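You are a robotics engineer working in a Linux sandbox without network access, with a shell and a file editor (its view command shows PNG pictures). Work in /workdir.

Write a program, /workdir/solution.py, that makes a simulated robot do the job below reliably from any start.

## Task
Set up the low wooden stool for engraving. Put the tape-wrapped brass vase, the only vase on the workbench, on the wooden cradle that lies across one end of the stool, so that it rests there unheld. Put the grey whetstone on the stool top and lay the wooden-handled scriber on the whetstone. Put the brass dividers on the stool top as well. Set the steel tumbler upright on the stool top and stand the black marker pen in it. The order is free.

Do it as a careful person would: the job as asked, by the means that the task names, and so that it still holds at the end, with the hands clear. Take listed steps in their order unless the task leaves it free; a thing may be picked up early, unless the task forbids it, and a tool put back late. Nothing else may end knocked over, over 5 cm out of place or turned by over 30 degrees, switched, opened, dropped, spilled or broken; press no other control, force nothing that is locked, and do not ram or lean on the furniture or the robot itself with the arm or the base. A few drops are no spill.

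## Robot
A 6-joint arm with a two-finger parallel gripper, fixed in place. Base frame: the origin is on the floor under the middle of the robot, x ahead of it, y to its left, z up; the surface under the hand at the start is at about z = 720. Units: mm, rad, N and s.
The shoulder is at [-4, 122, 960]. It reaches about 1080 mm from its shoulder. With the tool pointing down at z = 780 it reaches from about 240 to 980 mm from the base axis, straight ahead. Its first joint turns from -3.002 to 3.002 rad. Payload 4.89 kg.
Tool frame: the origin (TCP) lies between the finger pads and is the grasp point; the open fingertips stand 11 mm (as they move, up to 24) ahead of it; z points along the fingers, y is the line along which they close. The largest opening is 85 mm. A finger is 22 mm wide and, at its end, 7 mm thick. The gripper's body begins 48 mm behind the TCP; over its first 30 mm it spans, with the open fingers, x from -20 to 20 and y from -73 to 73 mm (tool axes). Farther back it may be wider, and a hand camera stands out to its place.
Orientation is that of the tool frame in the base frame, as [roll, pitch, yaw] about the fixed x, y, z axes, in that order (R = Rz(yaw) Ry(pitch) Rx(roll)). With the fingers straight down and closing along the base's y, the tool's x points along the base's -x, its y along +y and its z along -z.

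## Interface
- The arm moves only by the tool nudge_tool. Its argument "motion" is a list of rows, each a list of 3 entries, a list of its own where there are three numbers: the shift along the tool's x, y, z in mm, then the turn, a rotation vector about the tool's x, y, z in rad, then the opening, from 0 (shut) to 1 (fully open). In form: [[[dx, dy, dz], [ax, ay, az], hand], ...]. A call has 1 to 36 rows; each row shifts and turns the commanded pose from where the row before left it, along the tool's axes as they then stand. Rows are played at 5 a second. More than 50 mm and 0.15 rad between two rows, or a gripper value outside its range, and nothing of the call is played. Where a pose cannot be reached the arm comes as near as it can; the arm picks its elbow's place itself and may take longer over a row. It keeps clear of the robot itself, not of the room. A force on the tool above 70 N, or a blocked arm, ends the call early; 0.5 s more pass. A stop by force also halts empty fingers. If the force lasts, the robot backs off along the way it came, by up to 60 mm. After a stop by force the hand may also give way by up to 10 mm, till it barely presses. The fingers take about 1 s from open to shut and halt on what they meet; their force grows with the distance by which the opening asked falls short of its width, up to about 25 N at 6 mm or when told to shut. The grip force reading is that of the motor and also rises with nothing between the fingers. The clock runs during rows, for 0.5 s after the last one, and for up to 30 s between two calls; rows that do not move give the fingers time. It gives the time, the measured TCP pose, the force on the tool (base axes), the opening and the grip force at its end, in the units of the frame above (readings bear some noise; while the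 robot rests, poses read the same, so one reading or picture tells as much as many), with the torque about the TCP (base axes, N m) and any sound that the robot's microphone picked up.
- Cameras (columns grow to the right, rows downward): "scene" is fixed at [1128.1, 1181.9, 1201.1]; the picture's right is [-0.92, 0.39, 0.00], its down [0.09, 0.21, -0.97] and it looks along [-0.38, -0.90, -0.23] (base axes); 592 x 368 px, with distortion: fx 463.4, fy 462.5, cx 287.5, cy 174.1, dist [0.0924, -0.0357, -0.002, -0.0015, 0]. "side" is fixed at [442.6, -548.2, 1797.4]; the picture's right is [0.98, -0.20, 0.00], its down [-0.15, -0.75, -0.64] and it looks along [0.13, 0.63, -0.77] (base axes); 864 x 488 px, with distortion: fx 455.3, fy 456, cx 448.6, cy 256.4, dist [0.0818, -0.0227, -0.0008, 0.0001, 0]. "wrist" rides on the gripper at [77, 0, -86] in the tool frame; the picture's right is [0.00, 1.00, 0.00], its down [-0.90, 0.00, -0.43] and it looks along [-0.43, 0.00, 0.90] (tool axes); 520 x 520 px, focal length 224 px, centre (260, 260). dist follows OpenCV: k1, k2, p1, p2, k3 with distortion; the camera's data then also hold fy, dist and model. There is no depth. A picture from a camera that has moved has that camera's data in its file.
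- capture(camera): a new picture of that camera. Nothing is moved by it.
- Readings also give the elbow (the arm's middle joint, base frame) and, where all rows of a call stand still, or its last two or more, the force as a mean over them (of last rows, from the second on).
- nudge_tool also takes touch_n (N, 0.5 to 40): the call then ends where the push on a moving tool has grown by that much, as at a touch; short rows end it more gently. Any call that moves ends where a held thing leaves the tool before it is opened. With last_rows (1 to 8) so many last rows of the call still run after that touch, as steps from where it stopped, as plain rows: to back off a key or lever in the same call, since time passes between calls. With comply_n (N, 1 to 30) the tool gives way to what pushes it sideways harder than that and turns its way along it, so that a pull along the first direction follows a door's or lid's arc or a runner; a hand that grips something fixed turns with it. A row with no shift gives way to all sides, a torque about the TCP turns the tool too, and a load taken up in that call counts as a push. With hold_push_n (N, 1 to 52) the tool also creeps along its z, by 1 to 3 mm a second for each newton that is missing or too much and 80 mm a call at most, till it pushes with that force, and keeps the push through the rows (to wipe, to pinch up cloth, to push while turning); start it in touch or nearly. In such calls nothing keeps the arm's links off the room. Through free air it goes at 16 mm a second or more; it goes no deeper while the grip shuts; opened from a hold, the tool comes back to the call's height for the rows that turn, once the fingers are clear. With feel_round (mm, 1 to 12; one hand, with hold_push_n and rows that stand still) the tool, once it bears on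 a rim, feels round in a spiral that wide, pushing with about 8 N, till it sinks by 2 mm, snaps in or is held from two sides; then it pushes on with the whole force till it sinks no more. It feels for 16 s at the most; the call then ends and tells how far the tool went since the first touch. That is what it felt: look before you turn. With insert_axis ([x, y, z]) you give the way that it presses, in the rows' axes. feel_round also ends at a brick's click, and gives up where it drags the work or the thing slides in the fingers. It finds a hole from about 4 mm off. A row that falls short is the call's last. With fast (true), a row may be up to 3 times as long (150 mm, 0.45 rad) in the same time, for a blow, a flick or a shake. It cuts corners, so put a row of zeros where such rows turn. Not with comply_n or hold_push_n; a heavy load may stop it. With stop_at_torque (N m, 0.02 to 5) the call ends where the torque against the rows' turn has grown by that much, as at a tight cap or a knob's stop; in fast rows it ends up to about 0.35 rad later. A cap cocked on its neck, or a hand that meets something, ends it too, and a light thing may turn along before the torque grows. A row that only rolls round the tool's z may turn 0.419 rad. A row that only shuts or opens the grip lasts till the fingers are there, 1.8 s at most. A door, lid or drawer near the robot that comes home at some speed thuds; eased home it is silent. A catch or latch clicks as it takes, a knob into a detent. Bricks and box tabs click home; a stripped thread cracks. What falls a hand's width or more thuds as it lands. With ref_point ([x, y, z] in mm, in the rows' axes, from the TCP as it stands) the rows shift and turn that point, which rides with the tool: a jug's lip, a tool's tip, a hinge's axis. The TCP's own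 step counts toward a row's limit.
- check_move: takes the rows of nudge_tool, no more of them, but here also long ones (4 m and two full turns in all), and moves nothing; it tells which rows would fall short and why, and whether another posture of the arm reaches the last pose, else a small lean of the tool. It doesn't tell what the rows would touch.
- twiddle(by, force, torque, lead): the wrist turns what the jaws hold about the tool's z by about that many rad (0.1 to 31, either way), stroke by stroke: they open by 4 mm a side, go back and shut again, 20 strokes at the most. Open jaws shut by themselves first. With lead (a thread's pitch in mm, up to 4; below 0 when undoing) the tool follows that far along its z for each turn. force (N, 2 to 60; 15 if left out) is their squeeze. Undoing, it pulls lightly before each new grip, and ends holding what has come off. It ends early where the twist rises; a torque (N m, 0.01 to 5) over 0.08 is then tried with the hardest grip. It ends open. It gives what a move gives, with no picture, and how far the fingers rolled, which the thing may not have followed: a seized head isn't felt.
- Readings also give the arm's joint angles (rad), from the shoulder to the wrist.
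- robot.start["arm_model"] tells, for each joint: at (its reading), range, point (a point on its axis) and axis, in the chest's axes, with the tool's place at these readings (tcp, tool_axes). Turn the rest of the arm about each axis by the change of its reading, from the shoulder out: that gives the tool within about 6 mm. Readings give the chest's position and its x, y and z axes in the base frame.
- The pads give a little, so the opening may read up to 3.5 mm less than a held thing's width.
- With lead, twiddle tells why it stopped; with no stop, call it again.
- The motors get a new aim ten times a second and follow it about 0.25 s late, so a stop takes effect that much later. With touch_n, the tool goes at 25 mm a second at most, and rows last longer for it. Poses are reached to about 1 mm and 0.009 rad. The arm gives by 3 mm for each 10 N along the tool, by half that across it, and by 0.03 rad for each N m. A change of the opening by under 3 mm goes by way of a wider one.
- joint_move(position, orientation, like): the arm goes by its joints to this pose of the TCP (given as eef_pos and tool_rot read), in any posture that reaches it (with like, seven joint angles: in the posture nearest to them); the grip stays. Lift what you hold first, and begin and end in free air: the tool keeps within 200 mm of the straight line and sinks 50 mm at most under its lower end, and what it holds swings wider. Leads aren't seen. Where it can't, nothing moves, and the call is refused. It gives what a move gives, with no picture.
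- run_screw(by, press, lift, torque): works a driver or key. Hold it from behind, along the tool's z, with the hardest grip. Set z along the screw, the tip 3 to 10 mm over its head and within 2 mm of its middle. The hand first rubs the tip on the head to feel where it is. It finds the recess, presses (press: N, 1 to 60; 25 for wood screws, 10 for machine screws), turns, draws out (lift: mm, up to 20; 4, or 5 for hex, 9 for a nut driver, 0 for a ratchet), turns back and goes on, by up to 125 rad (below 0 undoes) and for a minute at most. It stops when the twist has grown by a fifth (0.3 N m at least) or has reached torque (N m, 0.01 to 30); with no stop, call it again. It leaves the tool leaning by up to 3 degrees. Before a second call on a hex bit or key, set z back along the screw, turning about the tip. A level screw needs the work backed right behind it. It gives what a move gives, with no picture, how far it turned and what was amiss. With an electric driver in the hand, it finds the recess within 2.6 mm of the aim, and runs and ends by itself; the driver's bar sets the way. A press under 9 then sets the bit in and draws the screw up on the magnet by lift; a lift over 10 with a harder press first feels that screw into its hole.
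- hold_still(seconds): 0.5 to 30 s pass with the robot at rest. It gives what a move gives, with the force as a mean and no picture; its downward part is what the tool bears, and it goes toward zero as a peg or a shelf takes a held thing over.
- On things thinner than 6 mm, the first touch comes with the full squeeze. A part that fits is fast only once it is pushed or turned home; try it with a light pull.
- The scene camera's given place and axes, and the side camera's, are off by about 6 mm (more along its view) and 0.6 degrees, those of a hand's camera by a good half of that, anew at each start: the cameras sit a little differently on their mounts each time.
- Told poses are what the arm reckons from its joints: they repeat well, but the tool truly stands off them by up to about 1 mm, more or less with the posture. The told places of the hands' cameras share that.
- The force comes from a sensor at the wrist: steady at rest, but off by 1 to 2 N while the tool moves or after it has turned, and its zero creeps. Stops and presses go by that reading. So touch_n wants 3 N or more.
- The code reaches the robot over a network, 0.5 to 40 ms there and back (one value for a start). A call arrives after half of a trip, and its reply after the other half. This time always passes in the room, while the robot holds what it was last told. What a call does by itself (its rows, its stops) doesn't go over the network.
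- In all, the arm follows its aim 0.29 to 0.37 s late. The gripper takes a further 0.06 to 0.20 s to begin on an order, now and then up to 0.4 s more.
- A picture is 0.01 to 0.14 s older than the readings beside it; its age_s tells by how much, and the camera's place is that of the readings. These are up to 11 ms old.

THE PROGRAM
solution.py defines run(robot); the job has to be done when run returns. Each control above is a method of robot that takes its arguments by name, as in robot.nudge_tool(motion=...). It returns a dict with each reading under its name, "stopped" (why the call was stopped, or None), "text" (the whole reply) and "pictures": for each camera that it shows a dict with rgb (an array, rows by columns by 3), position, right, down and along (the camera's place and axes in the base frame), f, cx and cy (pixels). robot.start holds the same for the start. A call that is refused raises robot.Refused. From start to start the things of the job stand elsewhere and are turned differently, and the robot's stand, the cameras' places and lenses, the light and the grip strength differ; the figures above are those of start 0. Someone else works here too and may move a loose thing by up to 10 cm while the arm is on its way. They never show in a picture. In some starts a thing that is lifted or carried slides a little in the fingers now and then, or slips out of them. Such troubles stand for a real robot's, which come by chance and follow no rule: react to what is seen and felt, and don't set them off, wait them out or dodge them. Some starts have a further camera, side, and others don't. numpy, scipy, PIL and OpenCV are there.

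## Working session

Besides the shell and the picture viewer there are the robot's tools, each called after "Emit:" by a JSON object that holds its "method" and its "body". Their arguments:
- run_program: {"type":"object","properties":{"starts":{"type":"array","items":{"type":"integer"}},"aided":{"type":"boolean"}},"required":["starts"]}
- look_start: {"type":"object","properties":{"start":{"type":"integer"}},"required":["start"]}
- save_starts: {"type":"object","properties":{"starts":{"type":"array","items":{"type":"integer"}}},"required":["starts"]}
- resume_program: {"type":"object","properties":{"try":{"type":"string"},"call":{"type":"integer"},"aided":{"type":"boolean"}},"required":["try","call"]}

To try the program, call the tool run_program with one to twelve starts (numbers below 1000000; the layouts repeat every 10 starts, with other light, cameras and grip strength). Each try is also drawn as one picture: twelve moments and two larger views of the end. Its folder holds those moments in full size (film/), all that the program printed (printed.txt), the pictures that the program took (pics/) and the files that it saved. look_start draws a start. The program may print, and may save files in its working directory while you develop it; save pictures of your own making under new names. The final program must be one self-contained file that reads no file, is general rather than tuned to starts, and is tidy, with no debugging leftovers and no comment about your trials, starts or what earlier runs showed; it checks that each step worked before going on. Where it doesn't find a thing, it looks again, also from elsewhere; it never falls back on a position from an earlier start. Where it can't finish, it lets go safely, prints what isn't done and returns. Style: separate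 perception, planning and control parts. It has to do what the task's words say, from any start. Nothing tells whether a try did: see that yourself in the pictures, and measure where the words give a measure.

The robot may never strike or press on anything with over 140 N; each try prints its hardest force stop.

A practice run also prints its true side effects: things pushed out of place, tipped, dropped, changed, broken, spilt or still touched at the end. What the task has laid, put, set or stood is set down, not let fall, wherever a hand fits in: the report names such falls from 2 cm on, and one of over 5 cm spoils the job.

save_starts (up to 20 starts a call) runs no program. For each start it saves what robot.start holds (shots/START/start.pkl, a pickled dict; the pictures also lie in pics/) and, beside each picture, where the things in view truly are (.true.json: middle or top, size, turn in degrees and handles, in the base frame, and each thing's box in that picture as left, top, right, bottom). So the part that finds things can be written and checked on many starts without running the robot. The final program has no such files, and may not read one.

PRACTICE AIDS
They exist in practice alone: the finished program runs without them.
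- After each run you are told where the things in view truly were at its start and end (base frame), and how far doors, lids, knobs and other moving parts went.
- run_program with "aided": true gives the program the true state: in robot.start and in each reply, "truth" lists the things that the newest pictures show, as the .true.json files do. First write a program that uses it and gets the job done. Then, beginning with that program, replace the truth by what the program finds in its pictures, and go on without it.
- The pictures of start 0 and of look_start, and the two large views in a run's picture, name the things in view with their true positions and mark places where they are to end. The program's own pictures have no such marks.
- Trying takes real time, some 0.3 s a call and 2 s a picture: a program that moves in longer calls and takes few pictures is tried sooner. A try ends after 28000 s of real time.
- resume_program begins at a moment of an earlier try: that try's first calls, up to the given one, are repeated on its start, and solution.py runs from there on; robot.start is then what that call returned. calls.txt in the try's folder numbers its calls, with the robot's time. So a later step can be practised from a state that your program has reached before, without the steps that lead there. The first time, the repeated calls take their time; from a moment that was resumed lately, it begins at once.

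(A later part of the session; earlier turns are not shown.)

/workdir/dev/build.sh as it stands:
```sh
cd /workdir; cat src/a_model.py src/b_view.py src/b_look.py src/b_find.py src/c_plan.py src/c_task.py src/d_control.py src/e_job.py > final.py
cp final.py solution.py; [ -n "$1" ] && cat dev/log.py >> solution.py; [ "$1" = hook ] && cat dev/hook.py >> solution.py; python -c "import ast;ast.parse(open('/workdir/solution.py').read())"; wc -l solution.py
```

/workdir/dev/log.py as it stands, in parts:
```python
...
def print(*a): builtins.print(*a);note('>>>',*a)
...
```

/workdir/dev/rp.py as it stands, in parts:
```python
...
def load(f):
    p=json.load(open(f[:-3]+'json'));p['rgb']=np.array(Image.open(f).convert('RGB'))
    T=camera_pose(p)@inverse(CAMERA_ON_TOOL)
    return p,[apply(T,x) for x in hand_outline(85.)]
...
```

View /tmp/m.png

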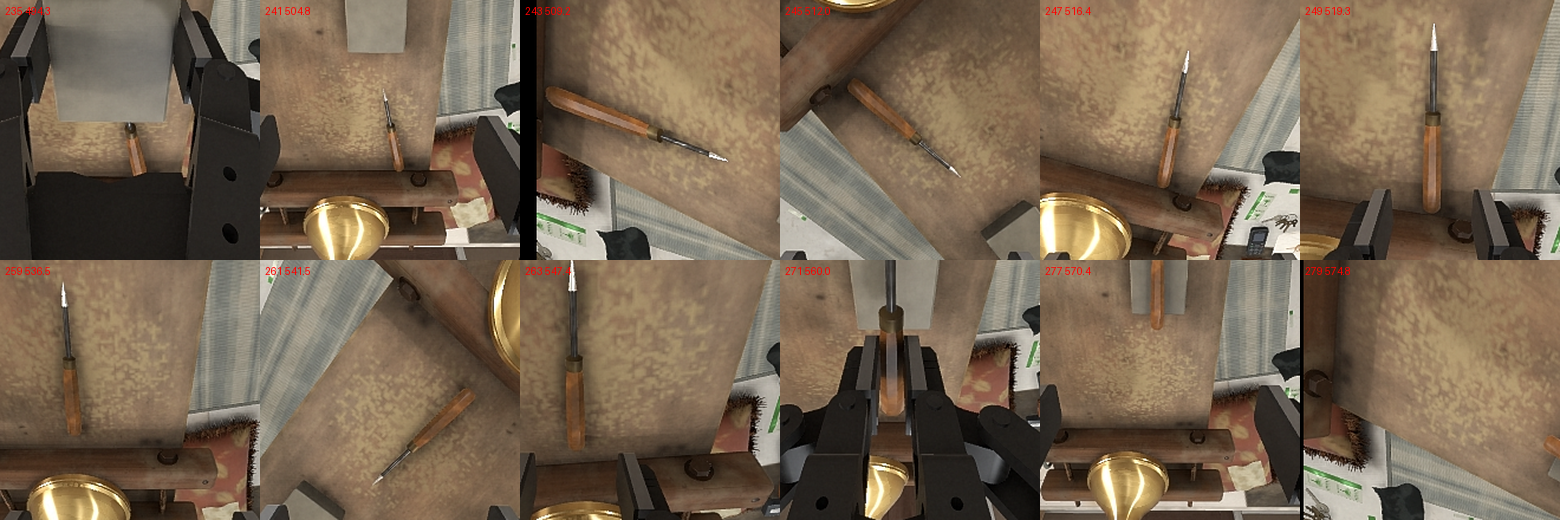

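View /workdir/runs/037_start116/film.png

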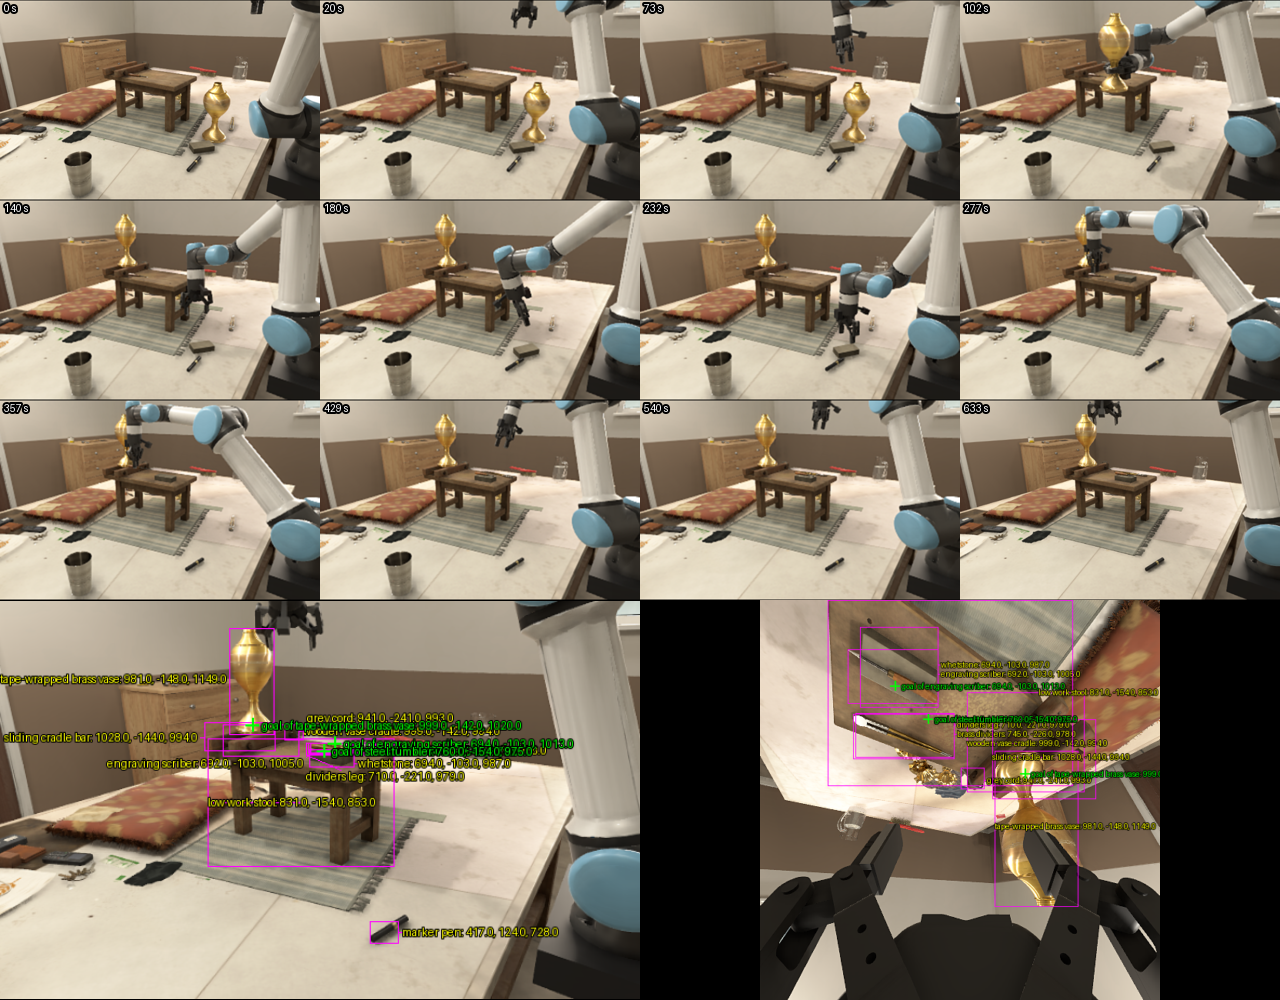

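```bash
cd /workdir; cat dev/log.py; grep -l "tumbler: it slipped" runs/*/printed.txt runs/*/out.txt 2>/dev/null | tr '\n' ' '; python - <<'EOF'
import json,glob
for run,t0,t1 in(('037_start116',470,560),('037_start110',290,360)):
    fs=sorted(glob.glob(f'runs/{run}/pics/*_wrist.png'))[1:];it=iter(fs);print(run)
    for l in open(f'runs/{run}/calls.txt'):
        c=l.split();p=json.load(open(next(it)[:-3]+'json'))['position'] if 'capture' in l else ''
        if t0<float(c[1])<t1: print(c[0],c[1],c[3][:5],p,end='; ')
    print()
EOF
```

```text
# ---------------- development log (not part of the final program) ----------------
import builtins, pickle, time, traceback
np.set_printoptions(precision=1,suppress=True,linewidth=220)
OUT=open('out.txt','w');LOG=[];TRUTH={};T0=time.time();CTX=[''];LAST=[None]
def note(*a): builtins.print(*a,file=OUT,flush=True)
def print(*a): builtins.print(*a);note('>>>',*a)
KEYS={'vase':'brass vase','tumbler':'tumbler','stool':'stool top','cradle':'vase cradle','whetstone':'whetstone','scriber':'scriber','dividers':'brass dividers','pen':'marker pen'}
def take_truth(things):
    for t in things or ():
        for n,k in KEYS.items():
            if k in t['name']:
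                c=np.array(t.get('centre',t.get('top')),float);y=np.radians(t.get('yaw',0))
                if n=='stool': c=(shift(*c)@turn('z',y-np.pi/2)@shift(66))[:3,3]
                if n=='cradle': c=(shift(*c)@turn('z',y-np.pi/2)@shift(-21,-2,19))[:3,3]
                if n in TRUTH and np.linalg.norm(TRUTH[n][0]-c)>6 and n not in CTX[0]: note('      !! truth moved',n,TRUTH[n][0],c,'tilt',t.get('tilt'))
                TRUTH[n]=(c,t.get('yaw'),t.get('tilt'))
def vs(n,P):
    if P is None: return 'None'
    m=middle(n,P);s=f'{m} up {P[2,2]:.1f}'
    if n in TRUTH:
        d=m-TRUTH[n][0];s+=f' err {d} tilt {TRUTH[n][2]}'+(' BAD' if np.linalg.norm(d)>9 and n!='pen' or np.linalg.norm(d)>18 else '')
    return s
def wrapm(cls,name,after):
    f=getattr(cls,name)
    def g(self,*a,**k):
        t=time.time()
        try: r=f(self,*a,**k)
        except Setback as e:
            if name in('go','play'): note(f'    {name} raised',e,self.tool[:3,3],'w',self.width)
            raise
        after(self,r,time.time()-t,*a,**k);return r
    setattr(cls,name,g)
def _pic(self,r,t):
    LOG.append(dict(r[0],cam='wrist',tag=f'{len(LOG)}',tool=self.tool,truth=LAST[0],width=self.width,in_sight=r[1]))
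    if self.hold and self.hold.name in TRUTH: note('    in hand off',middle(self.hold.name,self.tool@self.hold.pose)-TRUTH[self.hold.name][0],'tilt',TRUTH[self.hold.name][2],'w',self.width)
wrapm(Arm,'picture',_pic)
SC=[]
wrapm(Finder,'scan',lambda s,r,t,*a:SC.append(r.score))
wrapm(Finder,'find',lambda s,r,t,c,rad,*a:note(f'    find {s.name} pic{len(LOG)-1} n{len(s.views)} r{rad:.0f} score {r.score:.2f}',vs(s.name,r.pose),f'{t:.0f}s'))
wrapm(Finder,'track',lambda s,r,t:note(f'    track {s.name} pic{len(LOG)-1} n{len(s.views)} near {SC[-2]:.2f} far {SC[-1]:.2f}',vs(s.name,r)))
wrapm(Arm,'feel',lambda s,r,t,g,*a,**k:note('    feel',r,'off',s.tool[:3,3]-g[:3,3],'F',s.state['wrist_force'],'w',s.width))
wrapm(Arm,'grip',lambda s,r,t,o:note('    grip',o,'->',r,'at',s.tool[:3,3]))
wrapm(Arm,'go',lambda s,r,t,w,e:note('    go',r,s.tool[:3,3],'z',s.tool[:3,2],'flip' if s.flipped else '',f"t{s.state['t']:.0f} {t:.0f}s") if s.hold or t>8 or r else None)
wrapm(Arm,'play',lambda s,r,t,p,**k:note('    STOP',r,s.tool[:3,3]) if r and 'touch_n' not in k else None)
wrapm(Arm,'play',lambda s,r,t,p,**k:print('LEANT',[l for l in s.state['text'].splitlines() if 'leant' in l],s.joints) if 'leant' in s.state['text'] else None)
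wrapm(Job,'approach',lambda s,r,t,n:note('    grasp cost',r.cost,'open',r.opening,'z',s.arm.tool[:3,2],'q',s.arm.joints,f'{t:.0f}s'))
_attempt=Job.attempt
def attempt(self,name):
    CTX[0]='';note(f"== {name} try {self.tries[name]+1} t{self.arm.state['t']:.0f} real {time.time()-T0:.0f}");_attempt(self,name)
Job.attempt=attempt
_take=Job.take
def take(self,name,g): CTX[0]=name;return _take(self,name,g)
Job.take=take
_init=Job.__init__
def init(self,robot): _init(self,robot);JOB.append(self)
JOB=[];Job.__init__=init
_run=run
def run(robot):
    take_truth(robot.start.get('truth'))
    class Spy:
        def __getattr__(s,k): return getattr(real,k)
        def capture(s,**k):
            r=real.capture(**k);LAST[0]=r.get('truth');take_truth(LAST[0]);return r
    real=robot;robot=Spy()
    try: _run(robot)
    except Exception: print(traceback.format_exc()[-900:])
    c=JOB[0].lookout.calibration;note('end real',round(time.time()-T0),'t',JOB[0].arm.state['t'],{n:middle(n,p) for n,p in JOB[0].world.poses.items()})
    for d in LOG: d['rgb']=cv2.imencode('.png',d['rgb'])[1]
    pickle.dump((LOG,c.mount,c.white,JOB[0].world.poses),open('log2.pkl','wb'))
runs/020_start1/printed.txt runs/020_start15/printed.txt runs/021_start33/printed.txt runs/021_start34/printed.txt runs/021_start36/printed.txt runs/021_start39/printed.txt runs/024_start32/printed.txt runs/024_start41/printed.txt runs/027_start32/printed.txt runs/032_start62/printed.txt runs/033_start76/printed.txt runs/037_start110/printed.txt runs/037_start116/printed.txt runs/020_start1/out.txt runs/020_start15/out.txt runs/021_start33/out.txt runs/021_start34/out.txt runs/021_start36/out.txt runs/021_start39/out.txt runs/024_start32/out.txt runs/024_start41/out.txt runs/027_start32/out.txt 037_start116
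188 470.2 nudge ; 189 470.2 captu [675.3, 450.0, 1024.8]; 190 472.3 nudge ; 191 472.3 captu [583.5, 528.5, 992.2]; 192 482.0 nudge ; 193 483.8 joint ; 194 487.0 nudge ; 195 487.1 captu [580.8, 337.4, 884.5]; 196 491.7 nudge ; 197 493.6 nudge ; 198 495.4 nudge ; 199 500.9 nudge ; 200 502.4 nudge ; 201 504.9 nudge ; 202 506.6 joint ; 203 510.9 nudge ; 204 510.9 captu [685.0, 263.2, 1119.8]; 205 515.4 nudge ; 206 515.4 captu [786.0, 383.7, 1119.9]; 207 526.0 nudge ; 208 526.0 captu [2.1, 480.5, 1248.8]; 209 528.4 nudge ; 210 528.4 captu [219.7, 459.1, 1249.2]; 211 530.7 nudge ; 212 530.7 captu [322.2, 232.6, 1235.5]; 213 532.8 nudge ; 214 532.9 captu [405.5, 71.1, 1236.3]; 215 535.0 nudge ; 216 535.0 captu [394.7, -110.1, 1237.7]; 217 537.1 nudge ; 218 537.1 captu [294.2, -263.1, 1236.8]; 219 540.1 nudge ; 220 540.1 captu [633.6, -285.5, 1291.5]; 221 542.6 nudge ; 222 542.6 captu [699.5, -15.9, 1291.7]; 223 545.2 nudge ; 224 545.2 captu [646.7, 254.6, 1292.2]; 225 547.7 nudge ; 226 547.7 captu [483.7, 479.0, 1292.9]; 227 550.3 nudge ; 228 550.4 captu [242.1, 612.6, 1292.8]; 
037_start110
118 291.2 nudge ; 119 291.2 captu [658.8, 588.9, 991.0]; 120 300.2 nudge ; 121 301.9 joint ; 122 305.1 nudge ; 123 305.1 captu [646.0, 554.8, 884.1]; 124 309.7 nudge ; 125 311.5 nudge ; 126 313.3 nudge ; 127 317.2 nudge ; 128 318.6 nudge ; 129 322.0 nudge ; 130 323.7 joint ; 131 328.1 nudge ; 132 328.1 captu [636.7, 517.3, 1084.8]; 133 330.4 nudge ; 134 330.4 captu [523.9, 630.3, 1029.1]; 135 335.4 nudge ; 136 335.4 captu [640.4, 387.3, 969.2]; 137 338.7 nudge ; 138 338.7 captu [762.6, 410.7, 992.9]; 139 347.6 nudge ; 140 349.3 joint ; 141 355.1 nudge ; 142 355.1 captu [654.3, 382.5, 898.0]; 
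```

```bash
cd /workdir; for r in 020_start1 020_start15 021_start33 021_start34 021_start36 021_start39 024_start32 024_start41; do echo "## $r"; grep -B7 -A3 ">>> tumbler: it slipped" runs/$r/out.txt | grep -e grip -e raised -e "in hand" -e " go " -e find | cut -c1-170 | head -6; done; echo; echo "all slips: height of the hand"; grep -h -A2 "play raised it slipped" runs/0[23]*/out.txt | grep -e "play raised" -e ">>>" | paste - - | sed 's/play raised it slipped out of the fingers//; s/: it slipped out of the fingers//' | awk '{$1=$1};1' | sort -k7 | tr '\n' ';' | cut -c1-3000
```

```text
## 020_start1
    grip 0 -> 68.4 at [579.1 803.9 761.9]
    play raised it slipped out of the fingers [690.5 674.3 896.5] w 0.0
    go raised it slipped out of the fingers [690.5 674.3 896.5] w 0.0
    go 0 [ 633.5  627.3 1027.3] z [ 0.2  0.2 -0.9]  t349 10s
## 020_start15
    grip 0 -> 67.3 at [559.2 727.3 761. ]
    play raised it slipped out of the fingers [663.  611.7 920.8] w 0.0
    go raised it slipped out of the fingers [663.  611.7 920.8] w 0.0
    go 0 [ 605.9  564.  1026.9] z [ 0.2  0.2 -0.9]  t328 11s
## 021_start33
    grip 0 -> 68.5 at [662.1 623.6 765.3]
    play raised it slipped out of the fingers [ 772.8  335.8 1099.7] w 0.0
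    go raised it slipped out of the fingers [ 772.8  335.8 1099.7] w 0.0
    go 0 [ 764.5  335.5 1038.8] z [ 0.1 -0.  -1. ]  t438 12s
## 021_start34
    grip 0 -> 67.7 at [702.7 584.7 764.9]
    play raised it slipped out of the fingers [ 843.5  207.6 1123.5] w 0.0
    go raised it slipped out of the fingers [ 843.5  207.6 1123.5] w 0.0
    go 0 [ 769.6  208.6 1283.3] z [ 0.3  0.  -0.9]  t506 9s
## 021_start36
    grip 0 -> 68.0 at [674.9 451.9 762.1]
    play raised it slipped out of the fingers [ 784.5  259.6 1056.4] w 0.0
    go raised it slipped out of the fingers [ 784.5  259.6 1056.4] w 0.0
    go 0 [ 777.8  257.2 1038.2] z [ 0.1  0.  -1. ]  t528 10s
## 021_start39
    grip 0 -> 68.5 at [436.8 795.4 761.4]
    play raised it slipped out of the fingers [ 765.5  207.9 1118.2] w 0.0
    go raised it slipped out of the fingers [ 765.5  207.9 1118.2] w 0.0
    go 0 [ 696.2  183.7 1283.2] z [ 0.3  0.1 -0.9]  t506 10s
## 024_start32
    find tumbler pic42 n2 r168 score 0.62 [ 78.5 708.4 781. ] up 1.0 err [-1.5 -0.6  0. ] tilt 0 2s
    go 0 [106.3 630.4 786. ] z [-0.3  0.9 -0.3] flip t325 15s
    grip 0 -> 68.4 at [ 77.7 709.6 761.5]
    play raised it slipped out of the fingers [ 77.5 708.8 806.3] w 0.0
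    go 0 [  65.9  768.4 1031.1] z [ 0.  -0.2 -1. ]  t347 10s
    find tumbler pic47 n2 r168 score 0.39 [ 45.9 788.2 756.2] up 0.1 err [-1.1  0.2 -0.8] tilt 86 2s
## 024_start41
    go 0 [503.1 789.8 786.3] z [ 0.5  0.8 -0.3] flip t287 12s
    grip 0 -> 66.8 at [544.5 866.6 760.2]
    play raised it slipped out of the fingers [ 767.   525.2 1045.8] w 0.0
    go raised it slipped out of the fingers [ 767.   525.2 1045.8] w 0.0
    go 0 [ 710.1  480.3 1027.2] z [ 0.2  0.2 -0.9]  t312 9s

all slips: height of the hand
[ 675.1 124.3 1043. ] w 0.0 >>> dividers;[ 623.5 483.7 1069. ] w 0.0 >>> scriber;[ 752.4 258.3 1065. ] w 0.0 >>> scriber;[ 542. 255.5 1062. ] w 0.0 >>> whetstone;[ 581.3 327.3 1038. ] w 0.0 >>> whetstone;[ 514.5 487.9 1014.1] w 0.0 >>> case 2 it slipped out of the fingers;[ 693.8 154.4 1067.5] w 0.0 >>> case 3 it slipped out of the fingers;[ 413.9 211.4 1060.3] w 0.0 >>> dividers;[ 515.6 337.1 1058.5] w 0.0 >>> dividers;[ 518.5 128.7 1062.1] w 0.0 >>> dividers;[ 539.5 -319. 1030.6] w 0.0 >>> dividers;[ 650.5 157.2 1279.9] w 0.0 >>> dividers;[ 677.4 75.5 1057.9] w 0.0 >>> dividers;[403.2 274.4 873. ] w 0.0 >>> it slipped out of the fingers;[ 437.5 381.1 1130.1] w 0.0 >>> pen;[ 647.1 303.6 1151.6] w 0.0 >>> pen;[ 825.8 -138.9 1251.4] w 0.0 >>> pen;[ 704.1 252. 1069.7] w 0.0 >>> scriber;[ 755.9 -116.2 1065.1] w 0.0 >>> scriber;[ 769.3 253.5 1069.4] w 0.0 >>> scriber;[ 837. 211.2 1057.5] w 0.0 >>> scriber;[ 266.1 543.9 1121.3] w 0.0 >>> tumbler;[ 58.2 625.6 962.4] w 0.0 >>> tumbler;[ 765.5 207.9 1118.2] w 0.0 >>> tumbler;[ 767. 525.2 1045.8] w 0.0 >>> tumbler;[ 77.5 708.8 806.3] w 0.0 >>> tumbler;[ 772.8 335.8 1099.7] w 0.0 >>> tumbler;[ 784.5 259.6 1056.4] w 0.0 >>> tumbler;[ 843.5 207.6 1123.5] w 0.0 >>> tumbler;[ 465.2 458.4 1026.4] w 0.0 >>> whetstone;[ 513.3 398.8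 1025.6] w 0.0 >>> whetstone;[ 521.6 322.2 1058.8] w 0.0 >>> whetstone;[ 633.5 308.4 1054.1] w 0.0 >>> whetstone;[ 668.6 205.7 1044.5] w 0.0 >>> whetstone;[ 689.8 195.6 1025.3] w 0.0 >>> whetstone;[676.8 450.5 815.2] w 0.0 >>> case 0 it slipped out of the fingers;[829.1 177.5 815.5] w 0.0 >>> case 2 it slipped out of the fingers;[267.8 237. 791.9] w 0.0 >>> dividers;[415.1 211.1 789.2] w 0.0 >>> dividers;[365. 416.6 791.3] w 0.0 >>> pen;[365.9 416.6 791.9] w 0.0 >>> pen;[382.7 405.8 790.6] w 0.0 >>> pen;[414.8 413.8 791.2] w 0.0 >>> pen;[663. 611.7 920.8] w 0.0 >>> tumbler;[690.5 674.3 896.5] w 0.0 >>> tumbler;[771.8 630.7 844.3] w 0.0 >>> tumbler, on its way back;[853.6 367.7 813.7] w 0.0 >>> tumbler, on its way back;[265.9 512.8 999.6] w 0.0 >>> whetstone;[378.2 259.8 942.9] w 0.0 >>> whetstone;[378.9 261.2 913.3] w 0.0 >>> whetstone;[388.1 262.9 790.4] w 4.4 >>> whetstone;[397.5 628.4 975.6] w 0.0 >>> whetstone;[441.6 -6. 990.6] w 0.0 >>> whetstone;
```

```bash
cd /workdir; cp final.py dev/cand_039.py; bash dev/build.sh log
```

```text
1911 solution.py
```

Emit:
{"method": "run_program", "body": {"starts": [113,114,117,130,131,132,134,136,138,139,145], "aided": true}}

```text
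start 113: the program ran to its end; ended at 402 s after 156 calls; force stops 0; side effects: none; picture: runs/039_start113/film.png
truly, at the start (base frame, mm): tape-wrapped brass vase middle [346.0, -24.0, 856.0], turned -97.0 degrees; wooden vase cradle middle [949.0, 208.0, 994.0], turned 90.0 degrees; whetstone middle [264.0, 512.0, 732.0], turned -140.0 degrees; stool top top [710.0, 196.0, 975.0], turned 90.0 degrees; engraving scriber middle [803.0, 262.0, 980.0], turned -170.0 degrees; brass dividers middle [237.0, 221.0, 724.0], turned -78.0 degrees; steel tumbler middle [664.0, 624.0, 781.0], turned -161.0 degrees; marker pen middle [369.0, 473.0, 728.0], turned -180.0 degrees
truly, at the end (base frame, mm): tape-wrapped brass vase middle [928.0, 201.0, 1149.0], turned 164.0 degrees; wooden vase cradle middle [949.0, 208.0, 994.0], turned 90.0 degrees; whetstone middle [640.0, 247.0, 987.0], turned 90.0 degrees; stool top top [710.0, 196.0, 975.0], turned 90.0 degrees; engraving scriber middle [638.0, 247.0, 1005.0], turned 179.0 degrees; brass dividers middle [693.0, 124.0, 979.0], turned -1.0 degrees; steel tumbler middle [764.0, 213.0, 1036.0], turned -157.0 degrees; marker pen middle [775.0, 209.0, 1025.0], turned -20.0 degrees; marker cap middle [786.0, 207.0, 1063.0], turned -20.0 degrees; dividers leg middle [659.0, 120.0, 979.0], turned to 0.0 degrees (shut 0.0, open 70.0); grey cord middle [890.0, 109.0, 993.0]; low work stool middle [780.0, 196.0, 853.0], turned 90.0 degrees; sliding cradle bar middle [977.0, 206.0, 994.0], slid to 0.0 (shut 0.0, open 35.0); neck end cradle nut middle [997.0, 296.0, 994.0], turned to 0.0 degrees (shut 0.0, open 10080.0)
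truly, parts that move: sliding cradle bar slides from 0 (shut) to 35 (open) mm: -0 at the start, -0 to -0 on the way, 0 at the end; neck end cradle nut turns from 0 (shut) to 10080 (open) degrees: 0 at the start, 0 to 0 on the way, 0 at the end; dividers leg turns from 0 (shut) to 70 (open) degrees: 0 at the start, 0 to 0 on the way, 0 at the end; long silver key turns from -40 (shut) to 40 (open) degrees: 0 at the start, 0 to 0 on the way, 0 at the end; tiny key turns from -40 (shut) to 40 (open) degrees: -0 at the start, -0 to -0 on the way, -0 at the end
The stool is set up.

start 114: the program ran to its end; ended at 397 s after 156 calls; force stops 0; side effects: none; picture: runs/039_start114/film.png
truly, at the start (base frame, mm): tape-wrapped brass vase middle [459.0, -156.0, 856.0], turned 114.0 degrees; wooden vase cradle middle [999.0, 207.0, 994.0], turned 90.0 degrees; whetstone middle [340.0, 458.0, 732.0], turned 103.0 degrees; stool top top [760.0, 196.0, 975.0], turned 90.0 degrees; engraving scriber middle [853.0, 262.0, 980.0], turned -170.0 degrees; brass dividers middle [366.0, 127.0, 724.0], turned -18.0 degrees; steel tumbler middle [705.0, 586.0, 781.0], turned -157.0 degrees; marker pen middle [419.0, 473.0, 728.0], turned -180.0 degrees
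truly, at the end (base frame, mm): tape-wrapped brass vase middle [986.0, 209.0, 1149.0], turned -1.0 degrees; wooden vase cradle middle [999.0, 207.0, 994.0], turned 90.0 degrees; whetstone middle [692.0, 245.0, 987.0], turned 90.0 degrees; stool top top [760.0, 196.0, 975.0], turned 90.0 degrees; engraving scriber middle [691.0, 245.0, 1005.0], turned -180.0 degrees; brass dividers middle [745.0, 121.0, 979.0], turned 0.0 degrees; steel tumbler middle [813.0, 207.0, 1036.0], turned -153.0 degrees; marker pen middle [823.0, 206.0, 1025.0], turned -28.0 degrees; marker cap middle [836.0, 204.0, 1062.0], turned -28.0 degrees; dividers leg middle [711.0, 116.0, 979.0], turned to 0.0 degrees (shut 0.0, open 70.0); low work stool middle [830.0, 196.0, 853.0], turned 90.0 degrees; grey cord middle [940.0, 108.0, 993.0]; sliding cradle bar middle [1028.0, 205.0, 994.0], slid to 0.0 (shut 0.0, open 35.0)
truly, parts that move: dividers leg turns from 0 (shut) to 70 (open) degrees: 0 at the start, 0 to 0 on the way, 0 at the end; sliding cradle bar slides from 0 (shut) to 35 (open) mm: -0 at the start, -0 to -0 on the way, 0 at the end
The stool is set up.

start 117: the program ran to its end; ended at 412 s after 161 calls; force stops 0; side effects: none; picture: runs/039_start117/film.png
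truly, at the start (base frame, mm): tape-wrapped brass vase middle [317.0, 83.0, 856.0], turned 90.0 degrees; wooden vase cradle middle [949.0, 208.0, 994.0], turned 90.0 degrees; whetstone middle [337.0, 325.0, 732.0], turned 65.0 degrees; stool top top [710.0, 196.0, 975.0], turned 90.0 degrees; engraving scriber middle [803.0, 262.0, 980.0], turned -170.0 degrees; brass dividers middle [289.0, 210.0, 724.0], turned -171.0 degrees; steel tumbler middle [615.0, 662.0, 781.0], turned -149.0 degrees; marker pen middle [369.0, 473.0, 728.0], turned -180.0 degrees
truly, at the end (base frame, mm): tape-wrapped brass vase middle [925.0, 202.0, 1149.0], turned -11.0 degrees; wooden vase cradle middle [949.0, 208.0, 994.0], turned 90.0 degrees; whetstone middle [639.0, 246.0, 987.0], turned 90.0 degrees; stool top top [710.0, 196.0, 975.0], turned 90.0 degrees; engraving scriber middle [635.0, 247.0, 1005.0], turned -179.0 degrees; brass dividers middle [694.0, 125.0, 979.0], turned 179.0 degrees; steel tumbler middle [762.0, 210.0, 1036.0], turned -172.0 degrees; marker pen middle [775.0, 210.0, 1025.0], turned -28.0 degrees; marker cap middle [786.0, 210.0, 1063.0], turned -28.0 degrees; dividers leg middle [728.0, 129.0, 979.0], turned to 0.0 degrees (shut 0.0, open 70.0); grey cord middle [890.0, 109.0, 993.0]; low work stool middle [780.0, 196.0, 853.0], turned 90.0 degrees; sliding cradle bar middle [977.0, 206.0, 994.0], slid to 0.0 (shut 0.0, open 35.0); foot end cradle nut middle [997.0, 113.0, 994.0], turned to -0.0 degrees (shut 0.0, open 10080.0); neck end cradle nut middle [997.0, 296.0, 994.0], turned to 0.0 degrees (shut 0.0, open 10080.0)
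truly, parts that move: dividers leg turns from 0 (shut) to 70 (open) degrees: 0 at the start, 0 to 0 on the way, 0 at the end; foot end cradle nut turns from 0 (shut) to 10080 (open) degrees: 0 at the start, 0 to 0 on the way, -0 at the end; sliding cradle bar slides from 0 (shut) to 35 (open) mm: -0 at the start, -0 to -0 on the way, 0 at the end; neck end cradle nut turns from 0 (shut) to 10080 (open) degrees: 0 at the start, 0 to 0 on the way, 0 at the end
The stool is set up.

start 130: the program ran to its end; ended at 435 s after 167 calls; force stops 0; side effects: none; picture: runs/039_start130/film.png
truly, at the start (base frame, mm): tape-wrapped brass vase middle [374.0, -169.0, 856.0], turned -136.0 degrees; wooden vase cradle middle [999.0, 158.0, 994.0], turned 90.0 degrees; whetstone middle [404.0, 274.0, 732.0], turned 59.0 degrees; stool top top [760.0, 146.0, 975.0], turned 90.0 degrees; engraving scriber middle [853.0, 212.0, 980.0], turned -170.0 degrees; brass dividers middle [401.0, 105.0, 724.0], turned -16.0 degrees; steel tumbler middle [772.0, 630.0, 781.0], turned -57.0 degrees; marker pen middle [419.0, 423.0, 728.0], turned -180.0 degrees
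truly, at the end (base frame, mm): tape-wrapped brass vase middle [978.0, 150.0, 1149.0], turned 105.0 degrees; wooden vase cradle middle [999.0, 158.0, 994.0], turned 90.0 degrees; whetstone middle [689.0, 195.0, 987.0], turned 90.0 degrees; stool top top [760.0, 146.0, 975.0], turned 90.0 degrees; engraving scriber middle [687.0, 195.0, 1005.0], turned -180.0 degrees; brass dividers middle [745.0, 73.0, 979.0], turned 0.0 degrees; steel tumbler middle [813.0, 158.0, 1036.0], turned -96.0 degrees; marker pen middle [822.0, 155.0, 1025.0], turned -26.0 degrees; marker cap middle [835.0, 152.0, 1062.0], turned -26.0 degrees; dividers leg middle [711.0, 69.0, 979.0], turned to 0.0 degrees (shut 0.0, open 70.0); low work stool middle [830.0, 146.0, 853.0], turned 90.0 degrees; grey cord middle [940.0, 59.0, 993.0]; sliding cradle bar middle [1027.0, 156.0, 994.0], slid to 0.0 (shut 0.0, open 35.0)
truly, parts that move: dividers leg turns from 0 (shut) to 70 (open) degrees: 0 at the start, 0 to 0 on the way, 0 at the end; sliding cradle bar slides from 0 (shut) to 35 (open) mm: -0 at the start, -0 to -0 on the way, 0 at the end; tiny key turns from -40 (shut) to 40 (open) degrees: -0 at the start, -0 to -0 on the way, -0 at the end; cycle key turns from -40 (shut) to 40 (open) degrees: 0 at the start, 0 to 0 on the way, 0 at the end; long brass key turns from -40 (shut) to 40 (open) degrees: 0 at the start, 0 to 0 on the way, 0 at the end
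The stool is set up.

start 131: the program ran to its end; ended at 428 s after 168 calls; force stops 0; side effects: none; picture: runs/039_start131/film.png
truly, at the start (base frame, mm): tape-wrapped brass vase middle [417.0, 120.0, 856.0], turned -22.0 degrees; wooden vase cradle middle [949.0, 208.0, 994.0], turned 90.0 degrees; whetstone middle [402.0, 364.0, 732.0], turned -93.0 degrees; stool top top [710.0, 196.0, 975.0], turned 90.0 degrees; engraving scriber middle [803.0, 262.0, 980.0], turned -170.0 degrees; brass dividers middle [276.0, 237.0, 724.0], turned 3.0 degrees; steel tumbler middle [543.0, 864.0, 781.0], turned -92.0 degrees; marker pen middle [369.0, 473.0, 728.0], turned -180.0 degrees
truly, at the end (base frame, mm): tape-wrapped brass vase middle [930.0, 205.0, 1149.0], turned -91.0 degrees; wooden vase cradle middle [949.0, 208.0, 994.0], turned 90.0 degrees; whetstone middle [642.0, 247.0, 987.0], turned -90.0 degrees; stool top top [710.0, 196.0, 975.0], turned 90.0 degrees; engraving scriber middle [640.0, 248.0, 1005.0], turned -180.0 degrees; brass dividers middle [694.0, 127.0, 979.0], turned 0.0 degrees; steel tumbler middle [762.0, 213.0, 1036.0], turned -129.0 degrees; marker pen middle [775.0, 212.0, 1025.0], turned -20.0 degrees; marker cap middle [785.0, 209.0, 1063.0], turned -20.0 degrees; dividers leg middle [660.0, 122.0, 979.0], turned to 0.0 degrees (shut 0.0, open 70.0); grey cord middle [890.0, 109.0, 993.0]; low work stool middle [780.0, 196.0, 853.0], turned 90.0 degrees; sliding cradle bar middle [977.0, 206.0, 994.0], slid to 0.0 (shut 0.0, open 35.0); foot end cradle nut middle [997.0, 113.0, 994.0], turned to -0.0 degrees (shut 0.0, open 10080.0); neck end cradle nut middle [997.0, 296.0, 994.0], turned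 to 0.0 degrees (shut 0.0, open 10080.0)
truly, parts that move: foot end cradle nut turns from 0 (shut) to 10080 (open) degrees: 0 at the start, 0 to 0 on the way, -0 at the end; sliding cradle bar slides from 0 (shut) to 35 (open) mm: -0 at the start, -0 to -0 on the way, 0 at the end; neck end cradle nut turns from 0 (shut) to 10080 (open) degrees: 0 at the start, 0 to 0 on the way, 0 at the end; dividers leg turns from 0 (shut) to 70 (open) degrees: 0 at the start, 0 to 0 on the way, 0 at the end; kitchen scale tare button slides from 0 (shut) to 2 (open) mm: -0 at the start, -0 to -0 on the way, -0 at the end
scriber: the fingers did not close on it properly
The stool is set up.

start 132: the program ran to its end; ended at 466 s after 188 calls; force stops 0; side effects: none; picture: runs/039_start132/film.png
truly, at the start (base frame, mm): tape-wrapped brass vase middle [377.0, 13.0, 856.0], turned 61.0 degrees; wooden vase cradle middle [807.0, 606.0, 994.0], turned 135.0 degrees; whetstone middle [110.0, 445.0, 732.0], turned 95.0 degrees; stool top top [646.0, 428.0, 975.0], turned 135.0 degrees; engraving scriber middle [666.0, 541.0, 980.0], turned -125.0 degrees; brass dividers middle [413.0, 232.0, 726.0], turned 100.0 degrees; steel tumbler middle [80.0, 709.0, 781.0], turned 118.0 degrees; marker pen middle [209.0, 383.0, 728.0], turned -135.0 degrees
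truly, at the end (base frame, mm): tape-wrapped brass vase middle [789.0, 590.0, 1149.0], turned -75.0 degrees; wooden vase cradle middle [807.0, 606.0, 994.0], turned 135.0 degrees; whetstone middle [562.0, 416.0, 987.0], turned 135.0 degrees; stool top top [646.0, 428.0, 975.0], turned 135.0 degrees; engraving scriber middle [560.0, 415.0, 1005.0], turned -134.0 degrees; brass dividers middle [684.0, 367.0, 979.0], turned 45.0 degrees; steel tumbler middle [674.0, 478.0, 1036.0], turned 64.0 degrees; marker pen middle [684.0, 484.0, 1025.0], turned 16.0 degrees; marker cap middle [692.0, 493.0, 1063.0], turned 16.0 degrees; dividers leg middle [663.0, 340.0, 979.0], turned to 0.0 degrees (shut 0.0, open 70.0); grey cord middle [836.0, 494.0, 993.0]; low work stool middle [696.0, 478.0, 853.0], turned 135.0 degrees; sliding cradle bar middle [829.0, 624.0, 994.0], slid to 0.0 (shut 0.0, open 35.0)
truly, parts that move: dividers leg turns from 0 (shut) to 70 (open) degrees: 0 at the start, 0 to 0 on the way, 0 at the end; sliding cradle bar slides from 0 (shut) to 35 (open) mm: -0 at the start, -0 to -0 on the way, 0 at the end
whetstone: the fingers did not close on it properly
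dividers: it slipped out of the fingers
The stool is set up.

start 134: the program ran to its end; ended at 402 s after 154 calls; force stops 0; side effects: none; picture: runs/039_start134/film.png
truly, at the start (base frame, mm): tape-wrapped brass vase middle [459.0, -156.0, 856.0], turned 114.0 degrees; wooden vase cradle middle [999.0, 207.0, 994.0], turned 90.0 degrees; whetstone middle [340.0, 458.0, 732.0], turned 103.0 degrees; stool top top [760.0, 196.0, 975.0], turned 90.0 degrees; engraving scriber middle [853.0, 262.0, 980.0], turned -170.0 degrees; brass dividers middle [366.0, 127.0, 724.0], turned -18.0 degrees; steel tumbler middle [705.0, 586.0, 781.0], turned -157.0 degrees; marker pen middle [419.0, 473.0, 728.0], turned -180.0 degrees
truly, at the end (base frame, mm): tape-wrapped brass vase middle [987.0, 206.0, 1149.0], turned -6.0 degrees; wooden vase cradle middle [999.0, 207.0, 994.0], turned 90.0 degrees; whetstone middle [690.0, 246.0, 987.0], turned 90.0 degrees; stool top top [760.0, 196.0, 975.0], turned 90.0 degrees; engraving scriber middle [689.0, 244.0, 1005.0], turned 180.0 degrees; brass dividers middle [746.0, 126.0, 979.0], turned 0.0 degrees; steel tumbler middle [793.0, 233.0, 1036.0], turned -156.0 degrees; marker pen middle [805.0, 233.0, 1025.0], turned -23.0 degrees; marker cap middle [816.0, 230.0, 1063.0], turned -23.0 degrees; dividers leg middle [711.0, 121.0, 979.0], turned to 0.0 degrees (shut 0.0, open 70.0); low work stool middle [830.0, 196.0, 853.0], turned 90.0 degrees; grey cord middle [940.0, 108.0, 993.0]; sliding cradle bar middle [1027.0, 205.0, 994.0], slid to 0.2 (shut 0.0, open 35.0)
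truly, parts that move: dividers leg turns from 0 (shut) to 70 (open) degrees: 0 at the start, 0 to 0 on the way, 0 at the end; sliding cradle bar slides from 0 (shut) to 35 (open) mm: -0 at the start, -0 to 0.2 on the way, 0.2 at the end; cycle key turns from -40 (shut) to 40 (open) degrees: 0 at the start, 0 to 0 on the way, 0 at the end
The stool is set up.

start 136: the program ran to its end; ended at 420 s after 161 calls; force stops 0; side effects: none; picture: runs/039_start136/film.png
truly, at the start (base frame, mm): tape-wrapped brass vase middle [438.0, -137.0, 856.0], turned 174.0 degrees; wooden vase cradle middle [999.0, -142.0, 994.0], turned 90.0 degrees; whetstone middle [442.0, -5.0, 732.0], turned -41.0 degrees; stool top top [760.0, -154.0, 975.0], turned 90.0 degrees; engraving scriber middle [853.0, -88.0, 980.0], turned -170.0 degrees; brass dividers middle [416.0, -349.0, 724.0], turned -76.0 degrees; steel tumbler middle [674.0, 450.0, 781.0], turned 94.0 degrees; marker pen middle [419.0, 123.0, 728.0], turned -180.0 degrees
truly, at the end (base frame, mm): tape-wrapped brass vase middle [977.0, -143.0, 1149.0], turned 63.0 degrees; wooden vase cradle middle [999.0, -142.0, 994.0], turned 90.0 degrees; whetstone middle [691.0, -103.0, 987.0], turned -90.0 degrees; stool top top [760.0, -154.0, 975.0], turned 90.0 degrees; engraving scriber middle [688.0, -102.0, 1005.0], turned -179.0 degrees; brass dividers middle [744.0, -224.0, 979.0], turned 0.0 degrees; steel tumbler middle [815.0, -139.0, 1036.0], turned 55.0 degrees; marker pen middle [826.0, -144.0, 1025.0], turned -42.0 degrees; marker cap middle [836.0, -149.0, 1063.0], turned -42.0 degrees; dividers leg middle [709.0, -228.0, 979.0], turned to 0.0 degrees (shut 0.0, open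 70.0); low work stool middle [831.0, -154.0, 853.0], turned 90.0 degrees; grey cord middle [941.0, -241.0, 993.0]; sliding cradle bar middle [1028.0, -144.0, 994.0], slid to 0.0 (shut 0.0, open 35.0)
truly, parts that move: dividers leg turns from 0 (shut) to 70 (open) degrees: 0 at the start, 0 to 0 on the way, 0 at the end; sliding cradle bar slides from 0 (shut) to 35 (open) mm: -0 at the start, -0 to -0 on the way, 0 at the end; kitchen scale tare button slides from 0 (shut) to 2 (open) mm: -0 at the start, -0 to -0 on the way, -0 at the end
The stool is set up.

start 138: the program ran to its end; ended at 415 s after 156 calls; force stops 0; side effects: none; picture: runs/039_start138/film.png
truly, at the start (base frame, mm): tape-wrapped brass vase middle [452.0, 11.0, 856.0], turned 45.0 degrees; wooden vase cradle middle [999.0, 258.0, 994.0], turned 90.0 degrees; whetstone middle [380.0, 261.0, 732.0], turned -166.0 degrees; stool top top [760.0, 246.0, 975.0], turned 90.0 degrees; engraving scriber middle [853.0, 312.0, 980.0], turned -170.0 degrees; brass dividers middle [269.0, 222.0, 724.0], turned 115.0 degrees; steel tumbler middle [455.0, 687.0, 781.0], turned 38.0 degrees; marker pen middle [419.0, 523.0, 728.0], turned -180.0 degrees
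truly, at the end (base frame, mm): tape-wrapped brass vase middle [979.0, 252.0, 1149.0], turned -54.0 degrees; wooden vase cradle middle [999.0, 258.0, 994.0], turned 90.0 degrees; whetstone middle [689.0, 292.0, 987.0], turned -90.0 degrees; stool top top [760.0, 246.0, 975.0], turned 90.0 degrees; engraving scriber middle [689.0, 292.0, 1005.0], turned 180.0 degrees; brass dividers middle [745.0, 168.0, 979.0], turned -180.0 degrees; steel tumbler middle [814.0, 254.0, 1036.0], turned -2.0 degrees; marker pen middle [823.0, 251.0, 1025.0], turned -24.0 degrees; marker cap middle [836.0, 249.0, 1062.0], turned -24.0 degrees; dividers leg middle [779.0, 173.0, 979.0], turned to 0.0 degrees (shut 0.0, open 70.0); low work stool middle [830.0, 246.0, 853.0], turned 90.0 degrees; grey cord middle [940.0, 159.0, 993.0]; sliding cradle bar middle [1027.0, 256.0, 994.0], slid to 0.0 (shut 0.0, open 35.0)
truly, parts that move: dividers leg turns from 0 (shut) to 70 (open) degrees: 0 at the start, 0 to 0 on the way, 0 at the end; sliding cradle bar slides from 0 (shut) to 35 (open) mm: -0 at the start, -0 to -0 on the way, 0 at the end
The stool is set up.

start 139: the program ran to its end; ended at 421 s after 156 calls; force stops 0; side effects: none; picture: runs/039_start139/film.png
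truly, at the start (base frame, mm): tape-wrapped brass vase middle [344.0, -118.0, 856.0], turned 64.0 degrees; wooden vase cradle middle [949.0, 207.0, 994.0], turned 90.0 degrees; whetstone middle [269.0, 232.0, 732.0], turned 97.0 degrees; stool top top [710.0, 196.0, 975.0], turned 90.0 degrees; engraving scriber middle [803.0, 262.0, 980.0], turned -170.0 degrees; brass dividers middle [233.0, 391.0, 724.0], turned -67.0 degrees; steel tumbler middle [437.0, 792.0, 781.0], turned -123.0 degrees; marker pen middle [369.0, 473.0, 728.0], turned -180.0 degrees
truly, at the end (base frame, mm): tape-wrapped brass vase middle [926.0, 203.0, 1149.0], turned -45.0 degrees; wooden vase cradle middle [949.0, 207.0, 994.0], turned 90.0 degrees; whetstone middle [640.0, 245.0, 987.0], turned 90.0 degrees; stool top top [710.0, 196.0, 975.0], turned 90.0 degrees; engraving scriber middle [637.0, 245.0, 1005.0], turned -180.0 degrees; brass dividers middle [695.0, 124.0, 979.0], turned 179.0 degrees; steel tumbler middle [762.0, 210.0, 1036.0], turned 180.0 degrees; marker pen middle [773.0, 206.0, 1025.0], turned -15.0 degrees; marker cap middle [783.0, 200.0, 1062.0], turned -15.0 degrees; dividers leg middle [729.0, 128.0, 979.0], turned to 0.0 degrees (shut 0.0, open 70.0); grey cord middle [890.0, 108.0, 993.0]; low work stool middle [780.0, 196.0, 853.0], turned 90.0 degrees; sliding cradle bar middle [978.0, 205.0, 994.0], slid to 0.0 (shut 0.0, open 35.0); foot end cradle nut middle [997.0, 113.0, 994.0], turned to 0.0 degrees (shut 0.0, open 10080.0); neck end cradle nut middle [998.0, 296.0, 994.0], turned to 0.0 degrees (shut 0.0, open 10080.0)
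truly, parts that move: dividers leg turns from 0 (shut) to 70 (open) degrees: 0 at the start, 0 to 0 on the way, 0 at the end; foot end cradle nut turns from 0 (shut) to 10080 (open) degrees: 0 at the start, 0 to 0 on the way, 0 at the end; sliding cradle bar slides from 0 (shut) to 35 (open) mm: -0 at the start, -0 to -0 on the way, 0 at the end; neck end cradle nut turns from 0 (shut) to 10080 (open) degrees: 0 at the start, 0 to 0 on the way, 0 at the end; kitchen scale tare button slides from 0 (shut) to 2 (open) mm: -0 at the start, -0 to -0 on the way, -0 at the end
The stool is set up.

start 145: the program ran to its end; ended at 408 s after 156 calls; force stops 0; side effects: none; picture: runs/039_start145/film.png
truly, at the start (base frame, mm): tape-wrapped brass vase middle [270.0, 268.0, 856.0], turned 148.0 degrees; wooden vase cradle middle [949.0, 207.0, 994.0], turned 90.0 degrees; whetstone middle [384.0, 594.0, 732.0], turned -95.0 degrees; stool top top [710.0, 196.0, 975.0], turned 90.0 degrees; engraving scriber middle [803.0, 262.0, 980.0], turned -170.0 degrees; brass dividers middle [394.0, 281.0, 724.0], turned 87.0 degrees; steel tumbler middle [596.0, 648.0, 781.0], turned 0.0 degrees; marker pen middle [369.0, 473.0, 728.0], turned 180.0 degrees
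truly, at the end (base frame, mm): tape-wrapped brass vase middle [929.0, 204.0, 1149.0], turned 59.0 degrees; wooden vase cradle middle [949.0, 207.0, 994.0], turned 90.0 degrees; whetstone middle [643.0, 247.0, 987.0], turned -90.0 degrees; stool top top [710.0, 196.0, 975.0], turned 90.0 degrees; engraving scriber middle [641.0, 248.0, 1005.0], turned 180.0 degrees; brass dividers middle [695.0, 125.0, 979.0], turned 0.0 degrees; steel tumbler middle [763.0, 207.0, 1036.0], turned -24.0 degrees; marker pen middle [776.0, 206.0, 1025.0], turned -24.0 degrees; marker cap middle [787.0, 208.0, 1063.0], turned -24.0 degrees; dividers leg middle [661.0, 121.0, 979.0], turned to 0.0 degrees (shut 0.0, open 70.0); grey cord middle [890.0, 108.0, 993.0]; low work stool middle [780.0, 196.0, 853.0], turned 90.0 degrees; sliding cradle bar middle [978.0, 205.0, 994.0], slid to 0.0 (shut 0.0, open 35.0); foot end cradle nut middle [997.0, 113.0, 994.0], turned to 0.0 degrees (shut 0.0, open 10080.0); neck end cradle nut middle [998.0, 296.0, 994.0], turned to 0.0 degrees (shut 0.0, open 10080.0)
truly, parts that move: dividers leg turns from 0 (shut) to 70 (open) degrees: 0 at the start, 0 to 0 on the way, 0 at the end; foot end cradle nut turns from 0 (shut) to 10080 (open) degrees: 0 at the start, 0 to 0 on the way, 0 at the end; sliding cradle bar slides from 0 (shut) to 35 (open) mm: -0 at the start, -0 to -0 on the way, 0 at the end; neck end cradle nut turns from 0 (shut) to 10080 (open) degrees: 0 at the start, 0 to 0 on the way, 0 at the end
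The stool is set up.
```

```bash
cd /workdir && bash dev/build.sh && cmp final.py solution.py && cmp solution.py dev/cand_039.py && wc -l solution.py && ls runs | tail -20
```

```text
1840 solution.py
1840 solution.py
037_start114
037_start115
037_start116
037_start117
037_start118
037_start119
037_start120
037_start124
038_start114
039_start113
039_start114
039_start117
039_start130
039_start131
039_start132
039_start134
039_start136
039_start138
039_start139
039_start145
```

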